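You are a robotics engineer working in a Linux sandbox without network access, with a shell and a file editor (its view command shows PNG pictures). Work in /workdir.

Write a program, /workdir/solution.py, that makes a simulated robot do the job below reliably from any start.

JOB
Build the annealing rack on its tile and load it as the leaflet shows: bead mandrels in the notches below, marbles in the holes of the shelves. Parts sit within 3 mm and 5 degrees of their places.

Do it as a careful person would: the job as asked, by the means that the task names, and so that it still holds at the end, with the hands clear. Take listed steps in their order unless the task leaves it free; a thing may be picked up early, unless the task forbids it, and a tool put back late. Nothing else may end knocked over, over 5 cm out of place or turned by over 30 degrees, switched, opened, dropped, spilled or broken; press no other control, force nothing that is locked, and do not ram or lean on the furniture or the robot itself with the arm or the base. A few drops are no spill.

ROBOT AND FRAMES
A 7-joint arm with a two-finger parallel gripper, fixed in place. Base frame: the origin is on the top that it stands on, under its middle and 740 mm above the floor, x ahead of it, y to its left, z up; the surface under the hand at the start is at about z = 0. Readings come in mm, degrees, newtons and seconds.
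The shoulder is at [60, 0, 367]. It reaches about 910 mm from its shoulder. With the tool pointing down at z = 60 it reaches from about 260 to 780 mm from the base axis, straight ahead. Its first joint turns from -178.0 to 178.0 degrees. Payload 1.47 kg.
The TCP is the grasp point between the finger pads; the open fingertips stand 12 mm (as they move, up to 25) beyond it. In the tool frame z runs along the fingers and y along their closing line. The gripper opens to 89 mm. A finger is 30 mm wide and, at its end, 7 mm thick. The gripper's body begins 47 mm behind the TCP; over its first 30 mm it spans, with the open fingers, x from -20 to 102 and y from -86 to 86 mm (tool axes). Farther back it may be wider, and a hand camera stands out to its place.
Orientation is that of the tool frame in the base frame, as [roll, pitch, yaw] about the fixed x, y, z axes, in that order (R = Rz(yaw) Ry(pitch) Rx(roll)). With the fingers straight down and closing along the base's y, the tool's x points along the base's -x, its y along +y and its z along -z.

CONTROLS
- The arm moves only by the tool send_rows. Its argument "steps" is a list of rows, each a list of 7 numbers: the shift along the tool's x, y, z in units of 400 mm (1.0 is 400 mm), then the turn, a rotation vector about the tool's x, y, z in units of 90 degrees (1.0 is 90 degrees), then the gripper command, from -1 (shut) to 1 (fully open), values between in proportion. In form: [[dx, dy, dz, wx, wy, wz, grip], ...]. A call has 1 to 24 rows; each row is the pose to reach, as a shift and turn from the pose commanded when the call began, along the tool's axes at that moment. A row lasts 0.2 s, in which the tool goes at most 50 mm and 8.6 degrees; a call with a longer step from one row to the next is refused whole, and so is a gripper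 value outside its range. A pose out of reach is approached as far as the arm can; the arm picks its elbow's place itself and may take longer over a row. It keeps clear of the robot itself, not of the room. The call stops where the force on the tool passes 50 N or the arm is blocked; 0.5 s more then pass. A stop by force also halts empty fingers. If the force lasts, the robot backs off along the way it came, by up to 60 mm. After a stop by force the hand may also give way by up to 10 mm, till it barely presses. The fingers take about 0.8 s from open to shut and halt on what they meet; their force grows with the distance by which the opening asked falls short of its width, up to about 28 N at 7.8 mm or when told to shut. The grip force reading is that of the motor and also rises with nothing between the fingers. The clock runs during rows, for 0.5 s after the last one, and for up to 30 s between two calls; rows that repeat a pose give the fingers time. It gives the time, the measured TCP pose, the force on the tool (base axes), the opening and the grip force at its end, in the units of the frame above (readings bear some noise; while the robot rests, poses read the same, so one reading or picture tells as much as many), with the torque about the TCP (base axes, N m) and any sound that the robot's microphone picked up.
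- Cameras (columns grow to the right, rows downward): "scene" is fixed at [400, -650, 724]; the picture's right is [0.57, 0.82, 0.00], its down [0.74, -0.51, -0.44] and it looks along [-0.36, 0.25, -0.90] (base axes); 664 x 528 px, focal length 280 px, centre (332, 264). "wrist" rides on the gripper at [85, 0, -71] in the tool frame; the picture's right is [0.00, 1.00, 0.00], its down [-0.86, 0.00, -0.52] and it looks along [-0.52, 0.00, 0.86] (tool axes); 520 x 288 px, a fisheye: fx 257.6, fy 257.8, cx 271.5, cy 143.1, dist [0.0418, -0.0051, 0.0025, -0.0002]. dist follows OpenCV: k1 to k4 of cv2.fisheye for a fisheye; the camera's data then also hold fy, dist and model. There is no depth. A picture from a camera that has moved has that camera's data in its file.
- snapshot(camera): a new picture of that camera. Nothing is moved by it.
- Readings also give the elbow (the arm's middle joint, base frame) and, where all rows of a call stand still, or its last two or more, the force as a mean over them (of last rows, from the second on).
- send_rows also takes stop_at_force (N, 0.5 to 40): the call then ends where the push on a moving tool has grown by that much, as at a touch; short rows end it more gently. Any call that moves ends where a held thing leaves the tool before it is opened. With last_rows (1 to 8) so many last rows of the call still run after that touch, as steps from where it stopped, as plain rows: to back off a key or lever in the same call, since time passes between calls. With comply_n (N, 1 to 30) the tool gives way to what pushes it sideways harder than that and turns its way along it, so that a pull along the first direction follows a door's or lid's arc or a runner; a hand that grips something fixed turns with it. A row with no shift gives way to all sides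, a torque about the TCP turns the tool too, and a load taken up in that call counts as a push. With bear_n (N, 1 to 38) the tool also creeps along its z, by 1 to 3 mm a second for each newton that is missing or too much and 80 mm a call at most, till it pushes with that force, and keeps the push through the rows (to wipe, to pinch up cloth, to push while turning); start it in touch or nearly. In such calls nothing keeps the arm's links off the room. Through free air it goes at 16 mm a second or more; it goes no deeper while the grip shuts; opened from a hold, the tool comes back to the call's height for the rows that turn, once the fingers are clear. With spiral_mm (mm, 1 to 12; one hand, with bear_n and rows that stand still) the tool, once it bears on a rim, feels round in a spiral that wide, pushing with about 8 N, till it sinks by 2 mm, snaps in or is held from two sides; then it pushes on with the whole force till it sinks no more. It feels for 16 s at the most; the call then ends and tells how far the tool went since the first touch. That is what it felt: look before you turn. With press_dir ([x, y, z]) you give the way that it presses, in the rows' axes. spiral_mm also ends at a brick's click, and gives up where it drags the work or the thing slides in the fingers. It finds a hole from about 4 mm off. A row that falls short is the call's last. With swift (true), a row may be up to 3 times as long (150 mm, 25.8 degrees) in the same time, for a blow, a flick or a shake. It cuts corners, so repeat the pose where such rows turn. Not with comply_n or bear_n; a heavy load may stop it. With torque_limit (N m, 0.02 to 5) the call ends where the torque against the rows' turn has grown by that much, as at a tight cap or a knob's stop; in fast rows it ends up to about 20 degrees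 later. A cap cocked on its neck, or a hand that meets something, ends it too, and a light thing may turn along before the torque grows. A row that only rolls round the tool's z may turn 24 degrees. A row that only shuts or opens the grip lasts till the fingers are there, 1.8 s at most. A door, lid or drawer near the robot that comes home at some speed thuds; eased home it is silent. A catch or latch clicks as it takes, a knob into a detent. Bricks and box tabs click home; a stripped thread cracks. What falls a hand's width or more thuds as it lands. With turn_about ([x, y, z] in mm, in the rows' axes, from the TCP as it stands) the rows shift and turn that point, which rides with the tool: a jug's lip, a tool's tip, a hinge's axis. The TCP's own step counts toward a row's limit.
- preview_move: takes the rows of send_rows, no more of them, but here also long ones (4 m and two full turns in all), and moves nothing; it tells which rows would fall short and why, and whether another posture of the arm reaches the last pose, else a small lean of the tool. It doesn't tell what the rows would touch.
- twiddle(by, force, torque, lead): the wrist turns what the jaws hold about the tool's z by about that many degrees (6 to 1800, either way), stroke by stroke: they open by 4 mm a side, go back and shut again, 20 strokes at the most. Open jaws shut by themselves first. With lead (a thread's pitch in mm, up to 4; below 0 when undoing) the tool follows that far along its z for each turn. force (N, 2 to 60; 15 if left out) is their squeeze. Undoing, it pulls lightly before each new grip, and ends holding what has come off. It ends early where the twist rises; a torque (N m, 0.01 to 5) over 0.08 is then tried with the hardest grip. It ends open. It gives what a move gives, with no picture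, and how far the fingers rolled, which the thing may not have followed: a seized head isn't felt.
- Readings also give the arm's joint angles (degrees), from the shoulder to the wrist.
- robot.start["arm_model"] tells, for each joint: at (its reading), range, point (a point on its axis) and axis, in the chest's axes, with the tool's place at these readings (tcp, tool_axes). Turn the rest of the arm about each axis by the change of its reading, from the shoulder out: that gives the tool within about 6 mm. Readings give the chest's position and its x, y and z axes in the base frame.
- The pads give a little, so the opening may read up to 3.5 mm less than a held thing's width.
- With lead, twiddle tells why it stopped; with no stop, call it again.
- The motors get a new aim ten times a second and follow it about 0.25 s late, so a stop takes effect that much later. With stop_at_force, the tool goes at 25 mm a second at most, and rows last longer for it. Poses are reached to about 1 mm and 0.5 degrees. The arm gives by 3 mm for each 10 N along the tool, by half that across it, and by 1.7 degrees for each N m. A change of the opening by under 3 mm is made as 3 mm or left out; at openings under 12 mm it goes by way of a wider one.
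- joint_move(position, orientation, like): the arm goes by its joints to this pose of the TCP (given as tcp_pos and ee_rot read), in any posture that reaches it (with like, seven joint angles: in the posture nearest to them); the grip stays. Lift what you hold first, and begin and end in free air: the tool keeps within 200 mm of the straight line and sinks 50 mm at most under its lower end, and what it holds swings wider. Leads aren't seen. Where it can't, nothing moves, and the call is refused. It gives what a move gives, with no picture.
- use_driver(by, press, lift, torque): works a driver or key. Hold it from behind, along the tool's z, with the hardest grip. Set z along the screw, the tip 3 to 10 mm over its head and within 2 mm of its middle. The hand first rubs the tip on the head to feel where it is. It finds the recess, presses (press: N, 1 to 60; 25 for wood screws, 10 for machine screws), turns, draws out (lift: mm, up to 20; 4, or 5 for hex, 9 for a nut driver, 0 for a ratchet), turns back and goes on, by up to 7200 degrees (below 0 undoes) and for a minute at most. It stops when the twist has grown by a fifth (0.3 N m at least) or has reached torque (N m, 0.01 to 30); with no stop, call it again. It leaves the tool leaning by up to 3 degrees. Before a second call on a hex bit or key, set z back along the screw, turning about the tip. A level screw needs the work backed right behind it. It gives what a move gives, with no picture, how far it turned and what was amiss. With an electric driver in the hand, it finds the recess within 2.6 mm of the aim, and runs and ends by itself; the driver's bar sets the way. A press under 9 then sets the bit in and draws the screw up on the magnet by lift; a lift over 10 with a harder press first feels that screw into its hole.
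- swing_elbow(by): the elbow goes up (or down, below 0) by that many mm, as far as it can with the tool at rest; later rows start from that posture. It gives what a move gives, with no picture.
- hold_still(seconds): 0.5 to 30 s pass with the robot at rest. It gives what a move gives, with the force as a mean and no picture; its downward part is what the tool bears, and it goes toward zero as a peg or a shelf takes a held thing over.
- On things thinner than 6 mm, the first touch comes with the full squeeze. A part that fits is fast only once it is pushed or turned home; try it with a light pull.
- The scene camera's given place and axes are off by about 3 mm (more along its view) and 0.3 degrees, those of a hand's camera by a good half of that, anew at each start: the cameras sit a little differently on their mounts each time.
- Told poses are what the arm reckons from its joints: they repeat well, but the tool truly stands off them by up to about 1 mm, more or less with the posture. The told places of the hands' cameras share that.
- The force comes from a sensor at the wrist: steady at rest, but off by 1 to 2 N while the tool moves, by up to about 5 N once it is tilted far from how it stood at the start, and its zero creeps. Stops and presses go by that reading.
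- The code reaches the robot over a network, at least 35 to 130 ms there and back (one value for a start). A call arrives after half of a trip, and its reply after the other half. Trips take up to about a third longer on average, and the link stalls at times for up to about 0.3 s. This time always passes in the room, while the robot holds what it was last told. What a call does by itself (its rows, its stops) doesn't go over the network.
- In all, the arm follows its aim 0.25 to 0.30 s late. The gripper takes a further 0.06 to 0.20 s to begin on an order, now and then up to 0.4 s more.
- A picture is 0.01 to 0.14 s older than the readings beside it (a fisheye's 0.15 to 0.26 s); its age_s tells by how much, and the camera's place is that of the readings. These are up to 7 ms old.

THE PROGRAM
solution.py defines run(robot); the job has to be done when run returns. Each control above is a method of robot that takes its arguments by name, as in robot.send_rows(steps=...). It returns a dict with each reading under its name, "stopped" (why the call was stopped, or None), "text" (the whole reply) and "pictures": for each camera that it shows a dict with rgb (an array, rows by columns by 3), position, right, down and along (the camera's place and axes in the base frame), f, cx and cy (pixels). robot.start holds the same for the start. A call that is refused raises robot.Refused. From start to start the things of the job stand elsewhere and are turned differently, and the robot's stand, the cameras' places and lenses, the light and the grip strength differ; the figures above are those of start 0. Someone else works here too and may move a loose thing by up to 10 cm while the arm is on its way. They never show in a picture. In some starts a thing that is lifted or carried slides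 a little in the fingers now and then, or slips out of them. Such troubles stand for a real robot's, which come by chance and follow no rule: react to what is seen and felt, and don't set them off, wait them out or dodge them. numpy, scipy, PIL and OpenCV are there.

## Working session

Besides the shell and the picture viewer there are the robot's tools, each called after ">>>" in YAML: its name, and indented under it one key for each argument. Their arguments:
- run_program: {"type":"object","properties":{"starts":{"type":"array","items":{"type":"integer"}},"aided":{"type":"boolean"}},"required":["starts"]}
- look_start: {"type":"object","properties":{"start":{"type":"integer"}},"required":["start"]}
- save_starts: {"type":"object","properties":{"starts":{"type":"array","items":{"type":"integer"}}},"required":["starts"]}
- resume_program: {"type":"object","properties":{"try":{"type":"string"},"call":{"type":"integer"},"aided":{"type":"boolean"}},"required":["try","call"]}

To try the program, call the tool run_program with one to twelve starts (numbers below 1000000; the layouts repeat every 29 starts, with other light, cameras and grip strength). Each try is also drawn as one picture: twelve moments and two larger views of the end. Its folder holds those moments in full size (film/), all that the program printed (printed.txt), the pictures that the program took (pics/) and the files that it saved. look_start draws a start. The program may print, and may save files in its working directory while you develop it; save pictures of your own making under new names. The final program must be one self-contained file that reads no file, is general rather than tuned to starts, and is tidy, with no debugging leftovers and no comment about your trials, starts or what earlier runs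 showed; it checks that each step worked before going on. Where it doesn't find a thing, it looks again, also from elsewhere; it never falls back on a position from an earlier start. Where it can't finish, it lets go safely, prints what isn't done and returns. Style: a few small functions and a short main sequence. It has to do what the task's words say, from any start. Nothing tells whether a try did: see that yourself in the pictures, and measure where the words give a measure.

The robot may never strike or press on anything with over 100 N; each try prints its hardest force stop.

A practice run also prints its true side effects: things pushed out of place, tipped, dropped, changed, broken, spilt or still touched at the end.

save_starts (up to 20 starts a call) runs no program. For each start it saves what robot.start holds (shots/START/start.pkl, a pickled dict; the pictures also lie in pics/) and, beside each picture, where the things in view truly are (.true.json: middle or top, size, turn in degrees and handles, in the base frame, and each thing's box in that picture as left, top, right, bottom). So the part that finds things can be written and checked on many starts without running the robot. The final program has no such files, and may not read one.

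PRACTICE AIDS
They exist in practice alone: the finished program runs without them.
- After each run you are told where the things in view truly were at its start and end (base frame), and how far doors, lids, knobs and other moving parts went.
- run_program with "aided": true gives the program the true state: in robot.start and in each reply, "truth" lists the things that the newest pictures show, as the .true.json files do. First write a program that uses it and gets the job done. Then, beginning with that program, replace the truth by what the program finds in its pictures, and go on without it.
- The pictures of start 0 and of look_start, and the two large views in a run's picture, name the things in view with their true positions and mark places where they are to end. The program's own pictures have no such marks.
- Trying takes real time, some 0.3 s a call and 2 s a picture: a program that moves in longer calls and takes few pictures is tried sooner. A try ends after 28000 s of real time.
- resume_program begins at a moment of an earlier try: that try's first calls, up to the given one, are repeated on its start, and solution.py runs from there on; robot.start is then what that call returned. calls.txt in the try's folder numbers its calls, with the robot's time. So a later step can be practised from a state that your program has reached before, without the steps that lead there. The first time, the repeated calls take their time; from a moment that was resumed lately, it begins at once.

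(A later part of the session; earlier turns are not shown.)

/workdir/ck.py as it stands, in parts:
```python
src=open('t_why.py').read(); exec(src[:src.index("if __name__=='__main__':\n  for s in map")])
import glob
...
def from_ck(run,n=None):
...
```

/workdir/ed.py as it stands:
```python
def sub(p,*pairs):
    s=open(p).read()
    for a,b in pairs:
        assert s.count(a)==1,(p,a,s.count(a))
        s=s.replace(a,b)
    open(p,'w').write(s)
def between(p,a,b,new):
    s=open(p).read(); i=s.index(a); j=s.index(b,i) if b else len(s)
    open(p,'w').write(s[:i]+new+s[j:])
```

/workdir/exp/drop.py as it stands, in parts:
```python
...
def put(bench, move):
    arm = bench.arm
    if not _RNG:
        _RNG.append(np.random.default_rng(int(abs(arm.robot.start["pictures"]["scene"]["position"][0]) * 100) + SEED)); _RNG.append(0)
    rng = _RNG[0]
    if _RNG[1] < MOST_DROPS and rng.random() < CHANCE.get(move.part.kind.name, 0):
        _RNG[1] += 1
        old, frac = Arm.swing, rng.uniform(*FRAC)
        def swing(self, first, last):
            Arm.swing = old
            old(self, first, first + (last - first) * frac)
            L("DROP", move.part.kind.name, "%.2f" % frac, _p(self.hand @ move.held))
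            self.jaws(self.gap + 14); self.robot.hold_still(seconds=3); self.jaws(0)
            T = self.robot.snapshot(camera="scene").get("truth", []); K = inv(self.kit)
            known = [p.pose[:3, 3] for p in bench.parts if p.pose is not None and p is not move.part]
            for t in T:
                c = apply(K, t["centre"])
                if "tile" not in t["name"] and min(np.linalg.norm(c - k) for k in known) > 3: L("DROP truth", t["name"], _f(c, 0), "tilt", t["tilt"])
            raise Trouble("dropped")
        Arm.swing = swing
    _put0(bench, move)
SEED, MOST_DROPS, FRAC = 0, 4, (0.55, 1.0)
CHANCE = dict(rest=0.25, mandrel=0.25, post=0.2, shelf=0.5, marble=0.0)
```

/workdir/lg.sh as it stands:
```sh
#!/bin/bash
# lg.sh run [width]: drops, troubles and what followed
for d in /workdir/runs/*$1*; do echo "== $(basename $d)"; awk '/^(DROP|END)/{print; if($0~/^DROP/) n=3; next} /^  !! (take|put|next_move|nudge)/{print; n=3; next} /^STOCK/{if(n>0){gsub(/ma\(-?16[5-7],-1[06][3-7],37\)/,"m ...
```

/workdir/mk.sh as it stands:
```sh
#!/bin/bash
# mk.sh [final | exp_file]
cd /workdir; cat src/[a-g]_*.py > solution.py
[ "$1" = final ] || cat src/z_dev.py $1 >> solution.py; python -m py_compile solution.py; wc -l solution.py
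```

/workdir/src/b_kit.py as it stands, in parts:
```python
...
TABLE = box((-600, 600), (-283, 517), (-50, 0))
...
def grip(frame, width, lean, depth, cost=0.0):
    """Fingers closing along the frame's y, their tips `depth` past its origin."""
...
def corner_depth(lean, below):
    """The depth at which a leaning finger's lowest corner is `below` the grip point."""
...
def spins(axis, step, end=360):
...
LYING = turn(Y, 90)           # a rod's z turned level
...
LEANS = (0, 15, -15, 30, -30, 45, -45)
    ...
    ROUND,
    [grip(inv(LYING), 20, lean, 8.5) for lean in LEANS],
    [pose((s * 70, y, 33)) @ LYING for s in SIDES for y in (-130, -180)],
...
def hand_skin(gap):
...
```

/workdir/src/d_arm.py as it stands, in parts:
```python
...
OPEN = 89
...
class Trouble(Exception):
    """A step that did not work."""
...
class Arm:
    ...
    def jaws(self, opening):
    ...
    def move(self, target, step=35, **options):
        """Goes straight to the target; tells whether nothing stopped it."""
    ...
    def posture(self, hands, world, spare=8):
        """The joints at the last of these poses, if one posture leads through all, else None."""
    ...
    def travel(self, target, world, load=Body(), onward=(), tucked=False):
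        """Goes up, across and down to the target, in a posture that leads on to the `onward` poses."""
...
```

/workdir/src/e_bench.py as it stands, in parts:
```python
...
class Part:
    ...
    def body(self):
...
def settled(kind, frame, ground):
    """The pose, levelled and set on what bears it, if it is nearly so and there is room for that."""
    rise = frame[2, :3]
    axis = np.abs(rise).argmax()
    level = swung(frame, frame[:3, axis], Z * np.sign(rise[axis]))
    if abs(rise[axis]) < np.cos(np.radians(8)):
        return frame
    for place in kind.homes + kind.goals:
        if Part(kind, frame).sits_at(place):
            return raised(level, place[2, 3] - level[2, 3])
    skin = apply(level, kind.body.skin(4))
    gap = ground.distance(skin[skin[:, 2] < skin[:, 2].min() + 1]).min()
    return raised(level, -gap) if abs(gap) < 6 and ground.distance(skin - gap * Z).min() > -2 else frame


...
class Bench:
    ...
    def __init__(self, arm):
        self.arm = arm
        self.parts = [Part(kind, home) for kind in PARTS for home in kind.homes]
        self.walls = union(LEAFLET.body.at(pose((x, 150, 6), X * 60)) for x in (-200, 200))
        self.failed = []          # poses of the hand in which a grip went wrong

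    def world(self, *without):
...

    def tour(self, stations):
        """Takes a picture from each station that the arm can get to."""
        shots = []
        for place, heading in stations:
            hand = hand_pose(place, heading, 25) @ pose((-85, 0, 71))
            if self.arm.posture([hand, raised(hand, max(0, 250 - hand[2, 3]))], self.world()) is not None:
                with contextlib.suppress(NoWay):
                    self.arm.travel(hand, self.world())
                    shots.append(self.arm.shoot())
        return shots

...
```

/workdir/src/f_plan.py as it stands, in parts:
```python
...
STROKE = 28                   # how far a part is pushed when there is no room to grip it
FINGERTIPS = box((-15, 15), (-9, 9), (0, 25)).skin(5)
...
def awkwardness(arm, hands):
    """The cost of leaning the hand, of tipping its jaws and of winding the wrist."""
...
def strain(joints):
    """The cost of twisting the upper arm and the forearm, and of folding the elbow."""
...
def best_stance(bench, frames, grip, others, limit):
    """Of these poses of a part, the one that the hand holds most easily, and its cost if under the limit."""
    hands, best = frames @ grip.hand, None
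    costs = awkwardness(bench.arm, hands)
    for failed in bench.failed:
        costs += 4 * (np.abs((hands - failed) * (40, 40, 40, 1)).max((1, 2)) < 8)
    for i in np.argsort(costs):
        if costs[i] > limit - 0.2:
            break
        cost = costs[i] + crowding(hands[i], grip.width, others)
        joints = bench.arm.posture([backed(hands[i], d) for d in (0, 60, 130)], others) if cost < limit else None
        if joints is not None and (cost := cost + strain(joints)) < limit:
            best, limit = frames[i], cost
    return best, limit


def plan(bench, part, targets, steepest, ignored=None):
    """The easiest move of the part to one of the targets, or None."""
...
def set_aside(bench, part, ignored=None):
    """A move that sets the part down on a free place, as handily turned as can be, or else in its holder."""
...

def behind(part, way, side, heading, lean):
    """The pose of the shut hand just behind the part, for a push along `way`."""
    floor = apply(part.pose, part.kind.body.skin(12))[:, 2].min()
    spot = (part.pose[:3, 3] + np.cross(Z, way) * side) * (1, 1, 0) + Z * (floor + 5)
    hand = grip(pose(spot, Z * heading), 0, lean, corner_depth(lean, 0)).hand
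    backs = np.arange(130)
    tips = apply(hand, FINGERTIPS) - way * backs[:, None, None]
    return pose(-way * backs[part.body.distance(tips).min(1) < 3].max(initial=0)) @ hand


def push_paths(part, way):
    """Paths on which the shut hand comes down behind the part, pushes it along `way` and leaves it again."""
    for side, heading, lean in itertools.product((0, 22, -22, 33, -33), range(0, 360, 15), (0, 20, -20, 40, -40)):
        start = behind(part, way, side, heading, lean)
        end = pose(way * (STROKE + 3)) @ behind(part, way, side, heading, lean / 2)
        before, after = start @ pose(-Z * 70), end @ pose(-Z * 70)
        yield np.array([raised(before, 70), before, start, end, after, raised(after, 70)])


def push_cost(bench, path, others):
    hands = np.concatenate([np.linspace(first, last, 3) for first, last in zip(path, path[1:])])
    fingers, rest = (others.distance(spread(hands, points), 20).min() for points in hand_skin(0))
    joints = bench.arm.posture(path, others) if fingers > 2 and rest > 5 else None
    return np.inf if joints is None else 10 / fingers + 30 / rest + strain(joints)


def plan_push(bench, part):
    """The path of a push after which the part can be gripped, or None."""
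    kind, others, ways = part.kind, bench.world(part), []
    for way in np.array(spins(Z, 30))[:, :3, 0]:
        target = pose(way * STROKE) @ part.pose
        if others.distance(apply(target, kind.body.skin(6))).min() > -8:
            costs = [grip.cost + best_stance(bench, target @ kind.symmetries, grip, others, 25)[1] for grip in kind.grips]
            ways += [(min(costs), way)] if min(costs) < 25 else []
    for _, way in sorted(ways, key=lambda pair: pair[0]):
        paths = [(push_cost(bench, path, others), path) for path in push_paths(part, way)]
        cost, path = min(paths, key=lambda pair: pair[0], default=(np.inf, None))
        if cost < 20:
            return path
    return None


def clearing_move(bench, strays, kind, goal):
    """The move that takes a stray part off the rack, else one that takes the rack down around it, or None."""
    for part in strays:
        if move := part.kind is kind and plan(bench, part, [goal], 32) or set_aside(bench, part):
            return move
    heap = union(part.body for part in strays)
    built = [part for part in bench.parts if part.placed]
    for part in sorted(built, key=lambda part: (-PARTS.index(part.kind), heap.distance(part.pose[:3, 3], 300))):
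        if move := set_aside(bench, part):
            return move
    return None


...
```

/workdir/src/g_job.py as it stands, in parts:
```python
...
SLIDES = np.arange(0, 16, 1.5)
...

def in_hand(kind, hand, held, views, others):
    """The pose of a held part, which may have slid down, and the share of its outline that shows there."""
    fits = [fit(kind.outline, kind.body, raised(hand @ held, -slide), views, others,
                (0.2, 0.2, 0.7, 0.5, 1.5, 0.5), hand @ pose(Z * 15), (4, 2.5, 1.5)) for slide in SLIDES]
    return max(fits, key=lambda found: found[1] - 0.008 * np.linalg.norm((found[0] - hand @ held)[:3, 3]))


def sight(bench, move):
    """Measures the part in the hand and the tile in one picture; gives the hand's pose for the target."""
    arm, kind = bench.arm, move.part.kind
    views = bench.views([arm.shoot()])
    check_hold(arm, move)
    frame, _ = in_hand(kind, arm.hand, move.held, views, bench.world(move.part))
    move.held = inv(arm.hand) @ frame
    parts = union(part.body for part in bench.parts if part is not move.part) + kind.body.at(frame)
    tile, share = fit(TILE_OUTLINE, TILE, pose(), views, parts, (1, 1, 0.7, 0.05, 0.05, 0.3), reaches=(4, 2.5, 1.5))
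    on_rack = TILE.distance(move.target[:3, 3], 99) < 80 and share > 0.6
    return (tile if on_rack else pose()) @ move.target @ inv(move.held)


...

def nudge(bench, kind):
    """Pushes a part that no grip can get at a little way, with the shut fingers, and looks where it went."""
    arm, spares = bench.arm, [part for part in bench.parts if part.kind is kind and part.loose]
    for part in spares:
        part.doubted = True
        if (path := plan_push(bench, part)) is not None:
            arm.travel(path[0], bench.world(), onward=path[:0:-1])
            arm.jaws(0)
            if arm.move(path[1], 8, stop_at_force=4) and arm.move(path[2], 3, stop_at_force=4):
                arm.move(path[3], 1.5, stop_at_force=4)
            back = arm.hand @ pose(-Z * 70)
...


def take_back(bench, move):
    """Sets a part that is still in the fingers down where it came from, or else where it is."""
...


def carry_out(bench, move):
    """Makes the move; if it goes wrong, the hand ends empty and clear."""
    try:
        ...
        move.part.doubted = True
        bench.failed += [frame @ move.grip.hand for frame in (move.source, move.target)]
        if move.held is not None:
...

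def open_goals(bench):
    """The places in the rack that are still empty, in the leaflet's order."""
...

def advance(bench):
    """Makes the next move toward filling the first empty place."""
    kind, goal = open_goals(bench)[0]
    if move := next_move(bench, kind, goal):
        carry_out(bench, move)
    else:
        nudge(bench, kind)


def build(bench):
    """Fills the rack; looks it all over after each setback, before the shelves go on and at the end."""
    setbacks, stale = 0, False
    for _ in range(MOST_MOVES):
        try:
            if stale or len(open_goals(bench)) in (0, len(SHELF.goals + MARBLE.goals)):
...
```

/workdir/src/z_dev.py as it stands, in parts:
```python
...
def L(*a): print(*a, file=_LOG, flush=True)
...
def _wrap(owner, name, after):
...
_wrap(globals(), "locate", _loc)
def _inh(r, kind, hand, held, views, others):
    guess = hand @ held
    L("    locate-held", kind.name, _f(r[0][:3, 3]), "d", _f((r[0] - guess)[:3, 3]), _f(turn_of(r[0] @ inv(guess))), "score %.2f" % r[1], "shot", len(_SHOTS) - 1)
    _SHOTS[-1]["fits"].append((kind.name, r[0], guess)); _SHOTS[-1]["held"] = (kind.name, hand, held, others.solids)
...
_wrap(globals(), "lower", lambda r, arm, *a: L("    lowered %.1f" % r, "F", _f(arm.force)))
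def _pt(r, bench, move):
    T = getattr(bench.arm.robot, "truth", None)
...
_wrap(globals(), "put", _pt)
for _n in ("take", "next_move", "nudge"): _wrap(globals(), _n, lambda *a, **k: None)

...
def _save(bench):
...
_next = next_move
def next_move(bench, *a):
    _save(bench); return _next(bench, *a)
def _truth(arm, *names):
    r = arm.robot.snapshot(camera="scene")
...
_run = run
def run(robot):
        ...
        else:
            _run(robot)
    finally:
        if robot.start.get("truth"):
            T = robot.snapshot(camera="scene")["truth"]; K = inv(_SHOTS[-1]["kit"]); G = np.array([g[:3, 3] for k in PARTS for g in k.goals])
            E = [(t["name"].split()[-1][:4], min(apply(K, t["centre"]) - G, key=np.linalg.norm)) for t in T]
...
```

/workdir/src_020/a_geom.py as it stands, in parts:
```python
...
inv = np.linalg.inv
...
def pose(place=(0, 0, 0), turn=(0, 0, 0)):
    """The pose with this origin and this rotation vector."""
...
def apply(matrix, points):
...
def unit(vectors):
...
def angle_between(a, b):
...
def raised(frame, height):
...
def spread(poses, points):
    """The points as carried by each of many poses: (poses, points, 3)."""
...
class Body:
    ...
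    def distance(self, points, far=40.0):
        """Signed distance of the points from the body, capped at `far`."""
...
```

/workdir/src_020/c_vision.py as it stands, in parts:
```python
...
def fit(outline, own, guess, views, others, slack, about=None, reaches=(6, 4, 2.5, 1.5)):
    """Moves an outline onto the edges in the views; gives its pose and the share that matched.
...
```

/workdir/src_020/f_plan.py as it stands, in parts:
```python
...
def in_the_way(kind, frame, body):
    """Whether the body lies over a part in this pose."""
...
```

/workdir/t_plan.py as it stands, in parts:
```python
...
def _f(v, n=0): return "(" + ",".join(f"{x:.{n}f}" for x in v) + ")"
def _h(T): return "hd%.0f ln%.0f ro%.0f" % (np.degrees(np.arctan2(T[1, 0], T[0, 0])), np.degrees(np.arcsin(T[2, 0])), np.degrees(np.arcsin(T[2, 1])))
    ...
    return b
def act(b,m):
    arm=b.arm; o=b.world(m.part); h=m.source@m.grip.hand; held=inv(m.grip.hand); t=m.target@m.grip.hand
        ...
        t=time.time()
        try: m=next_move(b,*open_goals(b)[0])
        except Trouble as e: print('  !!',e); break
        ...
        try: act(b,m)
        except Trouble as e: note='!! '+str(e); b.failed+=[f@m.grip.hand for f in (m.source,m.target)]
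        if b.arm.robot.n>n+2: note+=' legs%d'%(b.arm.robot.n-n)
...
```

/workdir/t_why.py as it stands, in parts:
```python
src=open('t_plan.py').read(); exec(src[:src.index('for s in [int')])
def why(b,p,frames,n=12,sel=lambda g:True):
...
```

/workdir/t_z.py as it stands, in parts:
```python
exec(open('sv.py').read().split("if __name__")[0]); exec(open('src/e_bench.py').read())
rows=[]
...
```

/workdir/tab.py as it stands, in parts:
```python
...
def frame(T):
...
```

```bash
cd /workdir && export OMP_NUM_THREADS=1 OPENBLAS_NUM_THREADS=1; cat > e1.py <<'E'
exec(open('ed.py').read())
between('src/f_plan.py','def clearing_move',None,'''def clear_away(bench, part):
    """A move that sets the part aside, or first what lies on it."""
    for other in bench.parts:
        if other.pose is not None and other.pose[2, 3] > part.pose[2, 3] and in_the_way(part.kind, part.pose, other.body):
            return clear_away(bench, other)
    return set_aside(bench, part)


def neighbours(bench, part, *places):
    """The few parts nearest to the part or to the places; for a stray part, also those of the rack."""
    points = [frame[:3, 3] for frame in (part.pose, *places)]
    nearness = {other: other.body.distance(points, 110).min() for other in bench.parts
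                if other is not part and (other.loose or part.stray)}
    return [other for other in sorted(nearness, key=nearness.get)[:5] if nearness[other] < 110]


def next_move(bench, parts, kind, goal):
    """The move of one of these parts that fills the goal, else one that helps toward this, or None."""
    moves = [move for part in parts if part.kind is kind and (move := plan(bench, part, [goal], 32))]
    if moves:
        return min(moves, key=lambda move: move.cost)
    for part in parts:
        for other in [] if part.stray else neighbours(bench, part, goal):
            if plan(bench, part, [goal], 32, other) and (move := clear_away(bench, other)):
                return move
        if move := set_aside(bench, part):
            return move
    for part in parts:
        for other in neighbours(bench, part):
            if set_aside(bench, part, other) and (move := clear_away(bench, other)):
                return move
    return None
''')
sub('src/b_kit.py',("    [grip(inv(LYING), 20, lean, 8.5) for lean in LEANS],","    [grip(inv(LYING), 20, lean, depth, cost) for lean in LEANS for depth, cost in ((8.5, 0), (5, 8), (2.5, 12))],"))
sub('src/g_job.py',
('''def in_hand(kind, hand, held, views, others):
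    """The pose of a held part, which may have slid down, and the share of its outline that shows there."""
    fits = [fit(kind.outline, kind.body, raised(hand @ held, -slide), views, others,
                (0.2, 0.2, 0.7, 0.5, 1.5, 0.5), hand @ pose(Z * 15), (4, 2.5, 1.5)) for slide in SLIDES]
    return max(fits, key=lambda found: found[1] - 0.008 * np.linalg.norm((found[0] - hand @ held)[:3, 3]))
''','''def in_hand(move, hand, views, others):
    """The pose of the held part, which may have slid between the fingers, down as it was then or is now."""
    kind, expected = move.part.kind, hand @ move.held
    downs = [unit(-frame[2, :3] * (1, 0, 1)) for frame in (move.source @ move.grip.hand, hand)]
    ways = unit(np.linspace(*downs[::-1], 1 + int(angle_between(*downs) / 28)))
    fits = [fit(kind.outline, kind.body, hand @ pose(way * slide) @ move.held, views, others,
                (0.2, 0.2, 0.7, 0.5, 1.5, 0.5), hand @ pose(Z * 15), (4, 2.5, 1.5)) for way in ways for slide in SLIDES]
    return max(fits, key=lambda found: found[1] - 0.008 * np.linalg.norm((found[0] - expected)[:3, 3]))[0]
'''),
("    frame, _ = in_hand(kind, arm.hand, move.held, views, bench.world(move.part))","    frame = in_hand(move, arm.hand, views, bench.world(move.part))"),
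)
between('src/g_job.py','def nudge(','def take_back','''def nudge(bench, parts):
    """Pushes one of these parts, which no grip can get at, a little way with the shut fingers."""
    arm = bench.arm
    for part in parts:
        part.doubted = True
        if (path := plan_push(bench, part)) is not None:
            arm.travel(path[0], bench.world(), onward=path[:0:-1])
            arm.jaws(0)
            if arm.move(path[1], 8, stop_at_force=4) and arm.move(path[2], 3, stop_at_force=4):
                arm.move(path[3], 1.5, stop_at_force=4)
            back = arm.hand @ pose(-Z * 70)
            for hand in (back, raised(back, 70)):
                arm.move(hand, 10, stop_at_force=15)
            arm.jaws(OPEN)
            return


''')
between('src/g_job.py','def advance(','def build','''def advance(bench):
    """Makes the next move toward filling the first empty place; what has fallen on the rack goes first."""
    kind, goal = open_goals(bench)[0]
    loose = [part for part in bench.parts if part.loose]
    parts = [part for part in loose if part.stray] or [part for part in loose if part.kind is kind]
    if not parts:
        raise Trouble(f"no {kind.name} is in sight")
    if (move := next_move(bench, parts, kind, goal)) is None:
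        nudge(bench, parts)
        raise Trouble(f"there was no room to grip the {parts[0].kind.name}")
    carry_out(bench, move)


''')
sub('src/z_dev.py',
('''def _inh(r, kind, hand, held, views, others):
    guess = hand @ held
''','''def _inh(r, move, hand, views, others):
    kind, held = move.part.kind, move.held
    guess = hand @ held; r = r, 0
'''),
('''def next_move(bench, *a):
    _save(bench);''','''def next_move(bench, *a):
    if _time.process_time() - _T0 > 500 or bench.arm.reading["t"] > 2600: print("dev cap"); raise SystemExit
    _save(bench);'''),
('''            _run(robot)
''','''            _run(robot)
    except SystemExit:
        pass
'''),
('("take", "next_move", "nudge")','("take", "advance")'),
('def _pt(','_wrap(globals(), "plan_push", lambda r, b, p: L("MOVE push", p.kind.name, _f(p.pose[:3, 3], 0), None if r is None else _h(r[2]) + _h(r[3])))\ndef _pt('))
sub('t_plan.py',("def act(","def nm(b):\n    kind,goal=open_goals(b)[0]; loose=[p for p in b.parts if p.loose]; b.wanted=[p for p in loose if p.stray] or [p for p in loose if p.kind is kind]\n    return next_move(b,b.wanted,kind,goal)\ndef act("),("m=next_move(b,*open_goals(b)[0])","m=nm(b)"))
sub('t_why.py',("m=next_move(b,*open_goals(b)[0])","m=nm(b)"))
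E
python e1.py; sed -i 's/(take|put|next_move|nudge)/(advance)/' lg.sh; ./mk.sh
cat > t_st.py <<'E'
# t_st.py run:ck ... : what the planner does in a saved state
exec(open('ck.py').read())
for a in sys.argv[1:]:
    run,n=a.split(':'); b=from_ck(run,int(n)); t=time.time(); m=nm(b)
    print(a,[(p.kind.name,_f(p.pose[:3,3]),_f(p.pose[:3,2],2)) for p in b.wanted],'%.0fs'%(time.time()-t))
    if m: print('   ',m.part.kind.name,_f(m.source[:3,3]),_f(m.target[:3,3]),m.grip.width,'c%.1f'%m.cost,_h(m.source@m.grip.hand),flush=True)
    else:
        p=b.wanted[0]; why(b,p,p.pose@np.array(p.kind.symmetries),6); t=time.time(); r=plan_push(b,p); print('   push',None if r is None else (_f(r[2][:3,3]),_f(r[3][:3,3]),_h(r[2])),'%.0fs'%(time.time()-t),flush=True)
E
for s in 59 62 71 60 68; do echo -n "$s: "; grep -E "^(CK|MOVE)" runs/022_start$s/log.txt | cut -c1-42 | grep -B1 -E "MOVE (rest \((-1|0),40|none|mandrel \(-54,1)" | grep CK | head -4 | tr '\n' ' '; echo; done; grep -E "^(CK|MOVE|STOCK)" runs/022_start68/log.txt | tail -3 | cut -c1-200
```

```text
1675 solution.py
59: CK 220 CK 242 CK 278 CK 313 
62: CK 218 CK 240 CK 276 CK 311 
71: CK 175 CK 199 CK 235 CK 270 
60: CK 310 CK 346 CK 367 CK 400 
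68: CK 222 CK 244 CK 268 CK 304 
CK 2357
MOVE none
STOCK re* re* ma* ma(-35,-103,24) ma* ma* po(-64,98,50)t0 po(227,79,50)t0 po(-150,-53,50)t0 po(133,71,50)t0 sh(-278,-40,32) sh(278,-40,32) ma(-166,-105,37) ma(-166,-165,37) ma(166,-105,37) ma(166,-165
```

```bash
cd /workdir && export OMP_NUM_THREADS=1 OPENBLAS_NUM_THREADS=1; (timeout 500 python t_st.py 022_start59:220 022_start62:218 022_start71:175 > q0.txt 2>&1 &  timeout 500 python t_st.py 022_start60:310 022_start68:222 022_start68:2357 > q1.txt 2>&1; wait); cat q0.txt q1.txt | cut -c1-180
```

```text
022_start59:220 [('mandrel', '(-54,-43,57)', '(-0.03,-1.00,-0.00)')] 18s
   c0.1 w20 (-54,-43,74) hd-92 ln-0 ro0 (-3.9,20.0) (-13,36,0,113,0,31,-56) True True
   c0.7 w20 (-54,-43,74) hd88 ln0 ro0 (-3.9,20.0) (-12,36,-0,113,-0,31,124) True True
   c1.3 w20 (-50,-43,73) hd-92 ln-0 ro15 (-4.0,20.0) (-6,33,-6,123,-25,12,-30) True True
   c1.3 w20 (-59,-42,73) hd-92 ln-0 ro-15 (-4.0,20.0) (-16,44,1,96,9,53,-65) True True
   c2.0 w20 (-59,-38,73) hd-95 ln14 ro-15 (-3.8,20.0) (-22,40,3,105,26,45,-82) True True
   c2.0 w20 (-59,-42,73) hd88 ln0 ro15 (-4.0,20.0) (-16,44,1,96,9,53,115) True True
   push ('(-105,-25,81)', '(-95,-66,81)', 'hd135 ln-40 ro0') 21s
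022_start62:218 [('mandrel', '(-55,-36,62)', '(0.02,-0.92,0.38)')] 0s
    mandrel (-55,-36,62) (-54,0,46) 20 c11.3 hd-88 ln7 ro0
022_start71:175 [('rest', '(-138,-57,28)', '(-0.33,-0.41,0.85)')] 79s
   c8.5 w36 (-168,-46,46) hd141 ln0 ro32 (-3.5,7.4) None False False
   c9.0 w36 (-168,-46,46) hd-39 ln-0 ro-32 (-3.5,7.4) None False False
   c9.1 w36 (-164,-51,48) hd149 ln13 ro32 (-3.5,-2.9) (-11,78,-3,40,-21,88,73) True False
   c9.1 w36 (-117,-89,48) hd149 ln13 ro32 (-3.7,-1.8) (-6,71,-2,53,-20,84,79) True False
   c9.1 w36 (-173,-43,48) hd133 ln-13 ro32 (-3.4,10.1) None False False
   c9.5 w36 (-173,-43,48) hd-47 ln13 ro-32 (-3.4,10.1) None False False
   push None 8s
022_start60:310 [('mandrel', '(79,-88,39)', '(0.57,-0.82,0.05)')] 5s
    mandrel (79,-88,39) (440,-170,9) 20 c10.7 hd-55 ln3 ro0
022_start68:222 [('mandrel', '(-39,-71,41)', '(0.58,0.73,0.37)')] 1s
    mandrel (-39,-71,41) (-18,0,46) 20 c22.3 hd-121 ln-9 ro28
022_start68:2357 [('mandrel', '(-36,-103,24)', '(-0.91,-0.40,-0.00)')] 7s
   c0.0 w20 (-36,-103,40) hd-156 ln-0 ro0 (-3.6,13.7) (-6,43,0,106,0,30,15) True True
   c0.7 w20 (-40,-105,40) hd-156 ln-15 ro0 (-4.0,13.3) (-8,52,0,86,4,56,11) True True
   c0.7 w20 (-32,-101,40) hd-156 ln15 ro0 (-3.9,7.2) (-2,40,-4,120,-12,5,28) True True
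   c1.2 w20 (-36,-103,40) hd24 ln0 ro0 (-3.6,13.7) (-6,43,-0,106,-0,30,-165) True True
   c1.2 w20 (-37,-99,40) hd-156 ln-0 ro-15 (-3.8,-0.2) (-14,43,4,108,26,28,-12) True True
   c1.2 w20 (-34,-107,40) hd-156 ln-0 ro15 (-3.9,6.2) (0,47,-3,100,-19,41,35) True True
   push ('(-56,-89,48)', '(-78,-102,46)', 'hd-150 ln-20 ro0') 38s
```

```bash
cd /workdir && export OMP_NUM_THREADS=1 OPENBLAS_NUM_THREADS=1; cat > e1.py <<'E'
exec(open('ed.py').read())
sub('src/e_bench.py',
('''    return raised(level, -gap) if abs(gap) < 6 and ground.distance(skin - gap * Z).min() > -2 else frame
''','''    before, after = (ground.distance(skin - drop * Z).min() for drop in (0, gap))
    return raised(level, -gap) if abs(gap) < 6 and after > max(-2, min(before, 0) - 0.7) else frame
'''))
between('src/f_plan.py','def behind(','def clear_away','''def behind(part, way, side, heading, lean):
    """The pose of the shut hand just behind the part, for a push along `way`; None if it would miss the part."""
    floor = apply(part.pose, part.kind.body.skin(12))[:, 2].min()
    spot = (part.pose[:3, 3] + np.cross(Z, way) * side) * (1, 1, 0) + Z * (floor + 5)
    hand = grip(pose(spot, Z * heading), 0, lean, corner_depth(lean, 0)).hand
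    backs = np.arange(130)
    gaps = part.body.distance(apply(hand, FINGERTIPS) - way * backs[:, None, None]).min(1)
    return pose(-way * backs[gaps < 3].max()) @ hand if gaps.min() < -2.5 else None


def push_paths(part, way):
    """Paths on which the shut hand comes down behind the part, pushes it along `way` and leaves it again."""
    for side, heading, lean in itertools.product((0, 22, -22, 33, -33), range(0, 360, 15), (0, 20, -20, 40, -40)):
        start, end = (behind(part, way, side, heading, angle) for angle in (lean, lean / 2))
        if start is not None and end is not None:
            end = pose(way * (STROKE + 3)) @ end
            before, after = start @ pose(-Z * 70), end @ pose(-Z * 70)
            yield np.array([raised(before, 70), before, start, end, after, raised(after, 70)])


def push_cost(bench, path, others):
    hands = np.concatenate([np.linspace(first, last, 3) for first, last in zip(path, path[1:])])
    fingers, rest = (others.distance(spread(hands, points), 20).min() for points in hand_skin(0))
    joints = bench.arm.posture(path, others) if fingers > 2 and rest > 5 else None
    return np.inf if joints is None else 10 / fingers + 30 / rest + strain(joints) + bench.misgivings(path).sum()


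def push_ways(bench, part):
    """Directions to push the part in: first those after which it can be gripped, then the roomiest."""
    kind, others, ways = part.kind, bench.world(part), []
    for way in np.array(spins(Z, 30))[:, :3, 0]:
        target = pose(way * STROKE) @ part.pose
        skin = apply(target, kind.body.skin(6))
        if others.distance(skin).min() > -8 and TABLE.distance(target[:3, 3] * (1.1, 1.1, 0)) < 0.1:
            costs = [grip.cost + best_stance(bench, target @ kind.symmetries, grip, others, 25)[1] for grip in kind.grips]
            ways.append((min(*costs, 25), -others.distance(skin).mean(), way))
    return [way for *_, way in sorted(ways, key=lambda entry: entry[:2])]


def plan_push(bench, part):
    """The path of a push that makes room for gripping the part, or None."""
    others = bench.world(part)
    for way in push_ways(bench, part):
        paths = [(push_cost(bench, path, others), path) for path in push_paths(part, way)]
        cost, path = min(paths, key=lambda pair: pair[0], default=(np.inf, None))
        if cost < 20:
            return path
    return None


''')
sub('src/f_plan.py',('''    costs = awkwardness(bench.arm, hands)
    for failed in bench.failed:
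        costs += 4 * (np.abs((hands - failed) * (40, 40, 40, 1)).max((1, 2)) < 8)
''','''    costs = awkwardness(bench.arm, hands) + bench.misgivings(hands)
'''))
sub('src/e_bench.py',('''        self.failed = []          # poses of the hand in which a grip went wrong
''','''        self.tried = []           # poses of the hand in which a grip went wrong or a push was made
'''),
('''    def tour(self''','''    def misgivings(self, hands):
        """For each pose of the hand, the cost of trying the like again."""
        return sum((4 * (np.abs((hands - tried) * (40, 40, 40, 1)).max((1, 2)) < 8) for tried in self.tried),
                   np.zeros(len(hands)))

    def tour(self'''))
sub('src/g_job.py',("bench.failed +=","bench.tried +="),("""            arm.travel(path[0],""","""            bench.tried.append(path[2])
            arm.travel(path[0],"""))
sub('t_plan.py',("b.failed","b.tried"))
E
python e1.py; ./mk.sh; grep -l "MOVE none" runs/01[89]*/log.txt; for r in 018_start3 018_start16; do grep -B1 "MOVE none" runs/$r/log.txt | grep CK; done; grep -A12 "MOVE none" runs/018_start{3,16}/log.txt | grep " move" | cut -c1-120
```

```text
1688 solution.py
runs/018_start16/log.txt
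runs/019_start36/log.txt
runs/019_start38/log.txt
CK 239
runs/018_start16/log.txt-    t432 move (-86.1,-38.8,162.1)hd180 ln15 err (-0.4,0.1,-0.2) (-0.0,-0.1,0.0) F (-0.1,-0.0,-0
runs/018_start16/log.txt-    t434 move (199.7,126.5,157.6)hd180 ln-40 err (-0.2,0.2,0.2) (-0.0,-0.1,0.1) F (0.5,0.8,-0.2
runs/018_start16/log.txt-    t440 move (199.7,126.5,87.6)hd180 ln-40 err (0.1,0.1,0.1) (-0.0,-0.1,0.1) F (0.6,0.7,-0.1) 
runs/018_start16/log.txt-    t445 move (244.7,126.5,34.0)hd180 ln-40 err (-0.2,-0.0,-0.2) (-0.0,-0.1,0.1) F (0.2,0.7,0.1
runs/018_start16/log.txt-    t450 move (218.5,126.5,33.9)hd180 ln-20 err (0.2,0.2,0.2) (0.1,-0.2,0.0) F (0.4,0.5,-0.0) g
runs/018_start16/log.txt-    t453 move (194.5,126.5,99.8)hd-180 ln-20 err (0.2,0.0,0.7) (-0.0,0.1,-0.0) F (0.4,0.6,-0.2)
runs/018_start16/log.txt-    t456 move (194.5,126.5,169.8)hd-180 ln-20 err (-0.0,0.3,0.2) (-0.0,0.1,-0.0) F (0.4,0.4,-0.
runs/018_start16/log.txt-    t459 move (195.0,126.4,214.7)hd-180 ln-20 err (0.3,-0.1,0.5) (-0.0,0.1,-0.0) F (0.1,0.4,-0.
runs/018_start16/log.txt-    t467 move (183.3,183.0,149.7)hd-30 ln25 err (0.1,-0.2,0.6) (0.1,0.0,-0.2) F (-0.0,0.0,0.1) grep: runs/018_start3/log.txt: No such file or directory
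grep: runs/018_start3/log.txt: No such file or directory
```

```bash
cd /workdir && export OMP_NUM_THREADS=1 OPENBLAS_NUM_THREADS=1; grep -hE "^(MOVE|STOCK|CK|  !!)" runs/019_start*/log.txt >/dev/null; grep -E "^(MOVE|STOCK|  !!)" runs/020_start32/log.txt | cut -c1-150 | head -12; (timeout 550 python t_st.py 018_start16:239 022_start68:2357 > q0.txt 2>&1 &  timeout 550 python t_st.py 022_start71:175 > q1.txt 2>&1; wait); cat q0.txt q1.txt | grep -v "^   c" | cut -c1-180
```

```text
STOCK re(-216,-20,35)t90 re(120,12,28)t32 ma(-70,-130,33) ma(-70,-180,33) ma(70,-130,33) ma(70,-180,33) po(53,95,50)t0 po(167,-23,29)t82 po(212,84,50)
MOVE rest (-216,-20,35) -> (0,40,37) w 12 cost 0.7 (-216.3,-20.0,59.3)hd-90 ln0 (-0.0,40.0,61.3)hd180 ln-0 cpu 39
MOVE post (167,-23,29) -> (380,-150,36) w 22 cost 16.1 (136.7,-23.1,52.9)hd-0 ln37 (381.8,-169.4,69.5)hd-85 ln-45 cpu 84
MOVE rest (120,12,28) -> (440,-170,6) w 36 cost 22.8 (133.1,-36.1,50.6)hd-91 ln-0 (450.2,-216.9,32.9)hd-78 ln0 cpu 100
MOVE rest (439,-170,6) -> (140,-50,84) w 36 cost 17.5 (444.4,-192.6,29.5)hd-78 ln-45 (119.8,-38.0,107.5)hd-31 ln45 cpu 107
MOVE rest (141,-51,84) -> (0,-40,37) w 12 cost 16.9 (126.3,-75.0,95.2)hd58 ln60 (-11.2,-40.0,65.4)hd180 ln-30 cpu 108
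  !! travel it found no way there; nothing moved
  !! travel it found no way there; nothing moved
  !! put it found no way there; nothing moved
STOCK re* re(139,-50,84)t90 ma(-70,-130,33) ma(-70,-180,33) ma(70,-130,33) ma(70,-180,33) po(53,95,50)t0 po(381,-152,36)t0 po(211,84,50)t0 po(-204,80,
MOVE rest (139,-50,84) -> (0,-40,37) w 12 cost 16.9 (124.2,-73.9,131.2)hd-121 ln-60 (-47.2,-40.0,65.4)hd0 ln30 cpu 117
MOVE mandrel (-70,-130,33) -> (-54,0,46) w 20 cost 0.4 (-70.4,-130.0,49.8)hd-180 ln0 (-54.0,-0.0,62.8)hd-90 ln-0 cpu 118
018_start16:239 [('post', '(224,159,11)', '(0.12,-0.99,-0.00)')] 22s
   push ('(245,126,34)', '(218,126,34)', 'hd180 ln-40 ro0') 102s
022_start68:2357 [('mandrel', '(-36,-103,24)', '(-0.91,-0.40,-0.00)')] 7s
   push ('(-83,-103,44)', '(-52,-103,44)', 'hd180 ln0 ro0') 37s
022_start71:175 [('rest', '(-138,-57,28)', '(-0.33,-0.41,0.85)')] 79s
   push ('(-134,-7,48)', '(-125,-29,48)', 'hd-75 ln40 ro0') 20s
```

```bash
cd /workdir && export OMP_NUM_THREADS=1 OPENBLAS_NUM_THREADS=1; cat p0.txt p1.txt > p_old.txt; (timeout 560 python t_plan.py $(seq 0 2 28) > p0.txt 2>&1 & timeout 560 python t_plan.py $(seq 1 2 27) > p1.txt 2>&1; wait); cat p0.txt p1.txt | grep -E "^S|!!|Error" | tr '\n' ' '; echo; diff <(sed -E 's/ [0-9]+s / /' p_old.txt) <(cat p0.txt p1.txt | sed -E 's/ [0-9]+s / /') | cut -c1-150 | head -40
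```

```text
S 0 S 2 S 4 S 6 S 8 S 10 S 12 S 14 S 16   !! none S 18 S 20 S 22 S 24 S 26 S 28 S 1 S 3 S 5 S 7 S 9 S 11 S 13 S 15 S 17 S 19 S 21 S 23 S 25 S 27 
57c57,64
<   !! none
---
>    post (167,-23,28) (380,-170,36) 22 c18.2 hd0 ln28 ro-0 | hd-85 ln-55 ro0  
>    rest (120,12,30) (440,-70,6) 36 c22.3 hd-91 ln-0 ro34 | hd-59 ln0 ro0 (28,20,-2,152,-93,32,74) 
>    rest (-217,-20,35) (0,40,37) 12 c0.7 hd-90 ln0 ro-0 | hd180 ln-0 ro0   legs3
>    rest (440,-70,6) (140,-50,84) 36 c18.8 hd-59 ln-30 ro0 | hd-16 ln60 ro-0  
>    rest (140,-50,84) (0,-40,37) 12 c16.3 hd74 ln60 ro-0 | hd180 ln-30 ro-0  
>    post (380,-170,36) (-91,40,56) 22 c0.3 hd-90 ln0 ro0 | hd180 ln0 ro0  
>    post (-205,80,50) (91,40,56) 22 c1.7 hd-165 ln-0 ro-0 | hd180 ln0 ro0  
>    post (53,95,50) (-91,-40,56) 22 c1.6 hd-165 ln-15 ro-0 | hd180 ln-15 ro0  
```

```bash
cd /workdir && python - <<'E'
exec(open('ed.py').read())
sub('exp/drop.py',('int(abs(arm.robot.start["pictures"]["scene"]["position"][0]) * 100) + SEED','int(arm.robot.start["pictures"]["scene"]["rgb"].sum())'),
('SEED, MOST_DROPS, FRAC = 0, 4, (0.55, 1.0)','MOST_DROPS, FRAC = 2, (0.3, 1.0)'),
('dict(rest=0.25, mandrel=0.25, post=0.2, shelf=0.5, marble=0.0)','dict(rest=0.08, mandrel=0.12, post=0.08, shelf=0.5, marble=0.35)'))
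E
./mk.sh exp/drop.py
```

```text
1715 solution.py
```

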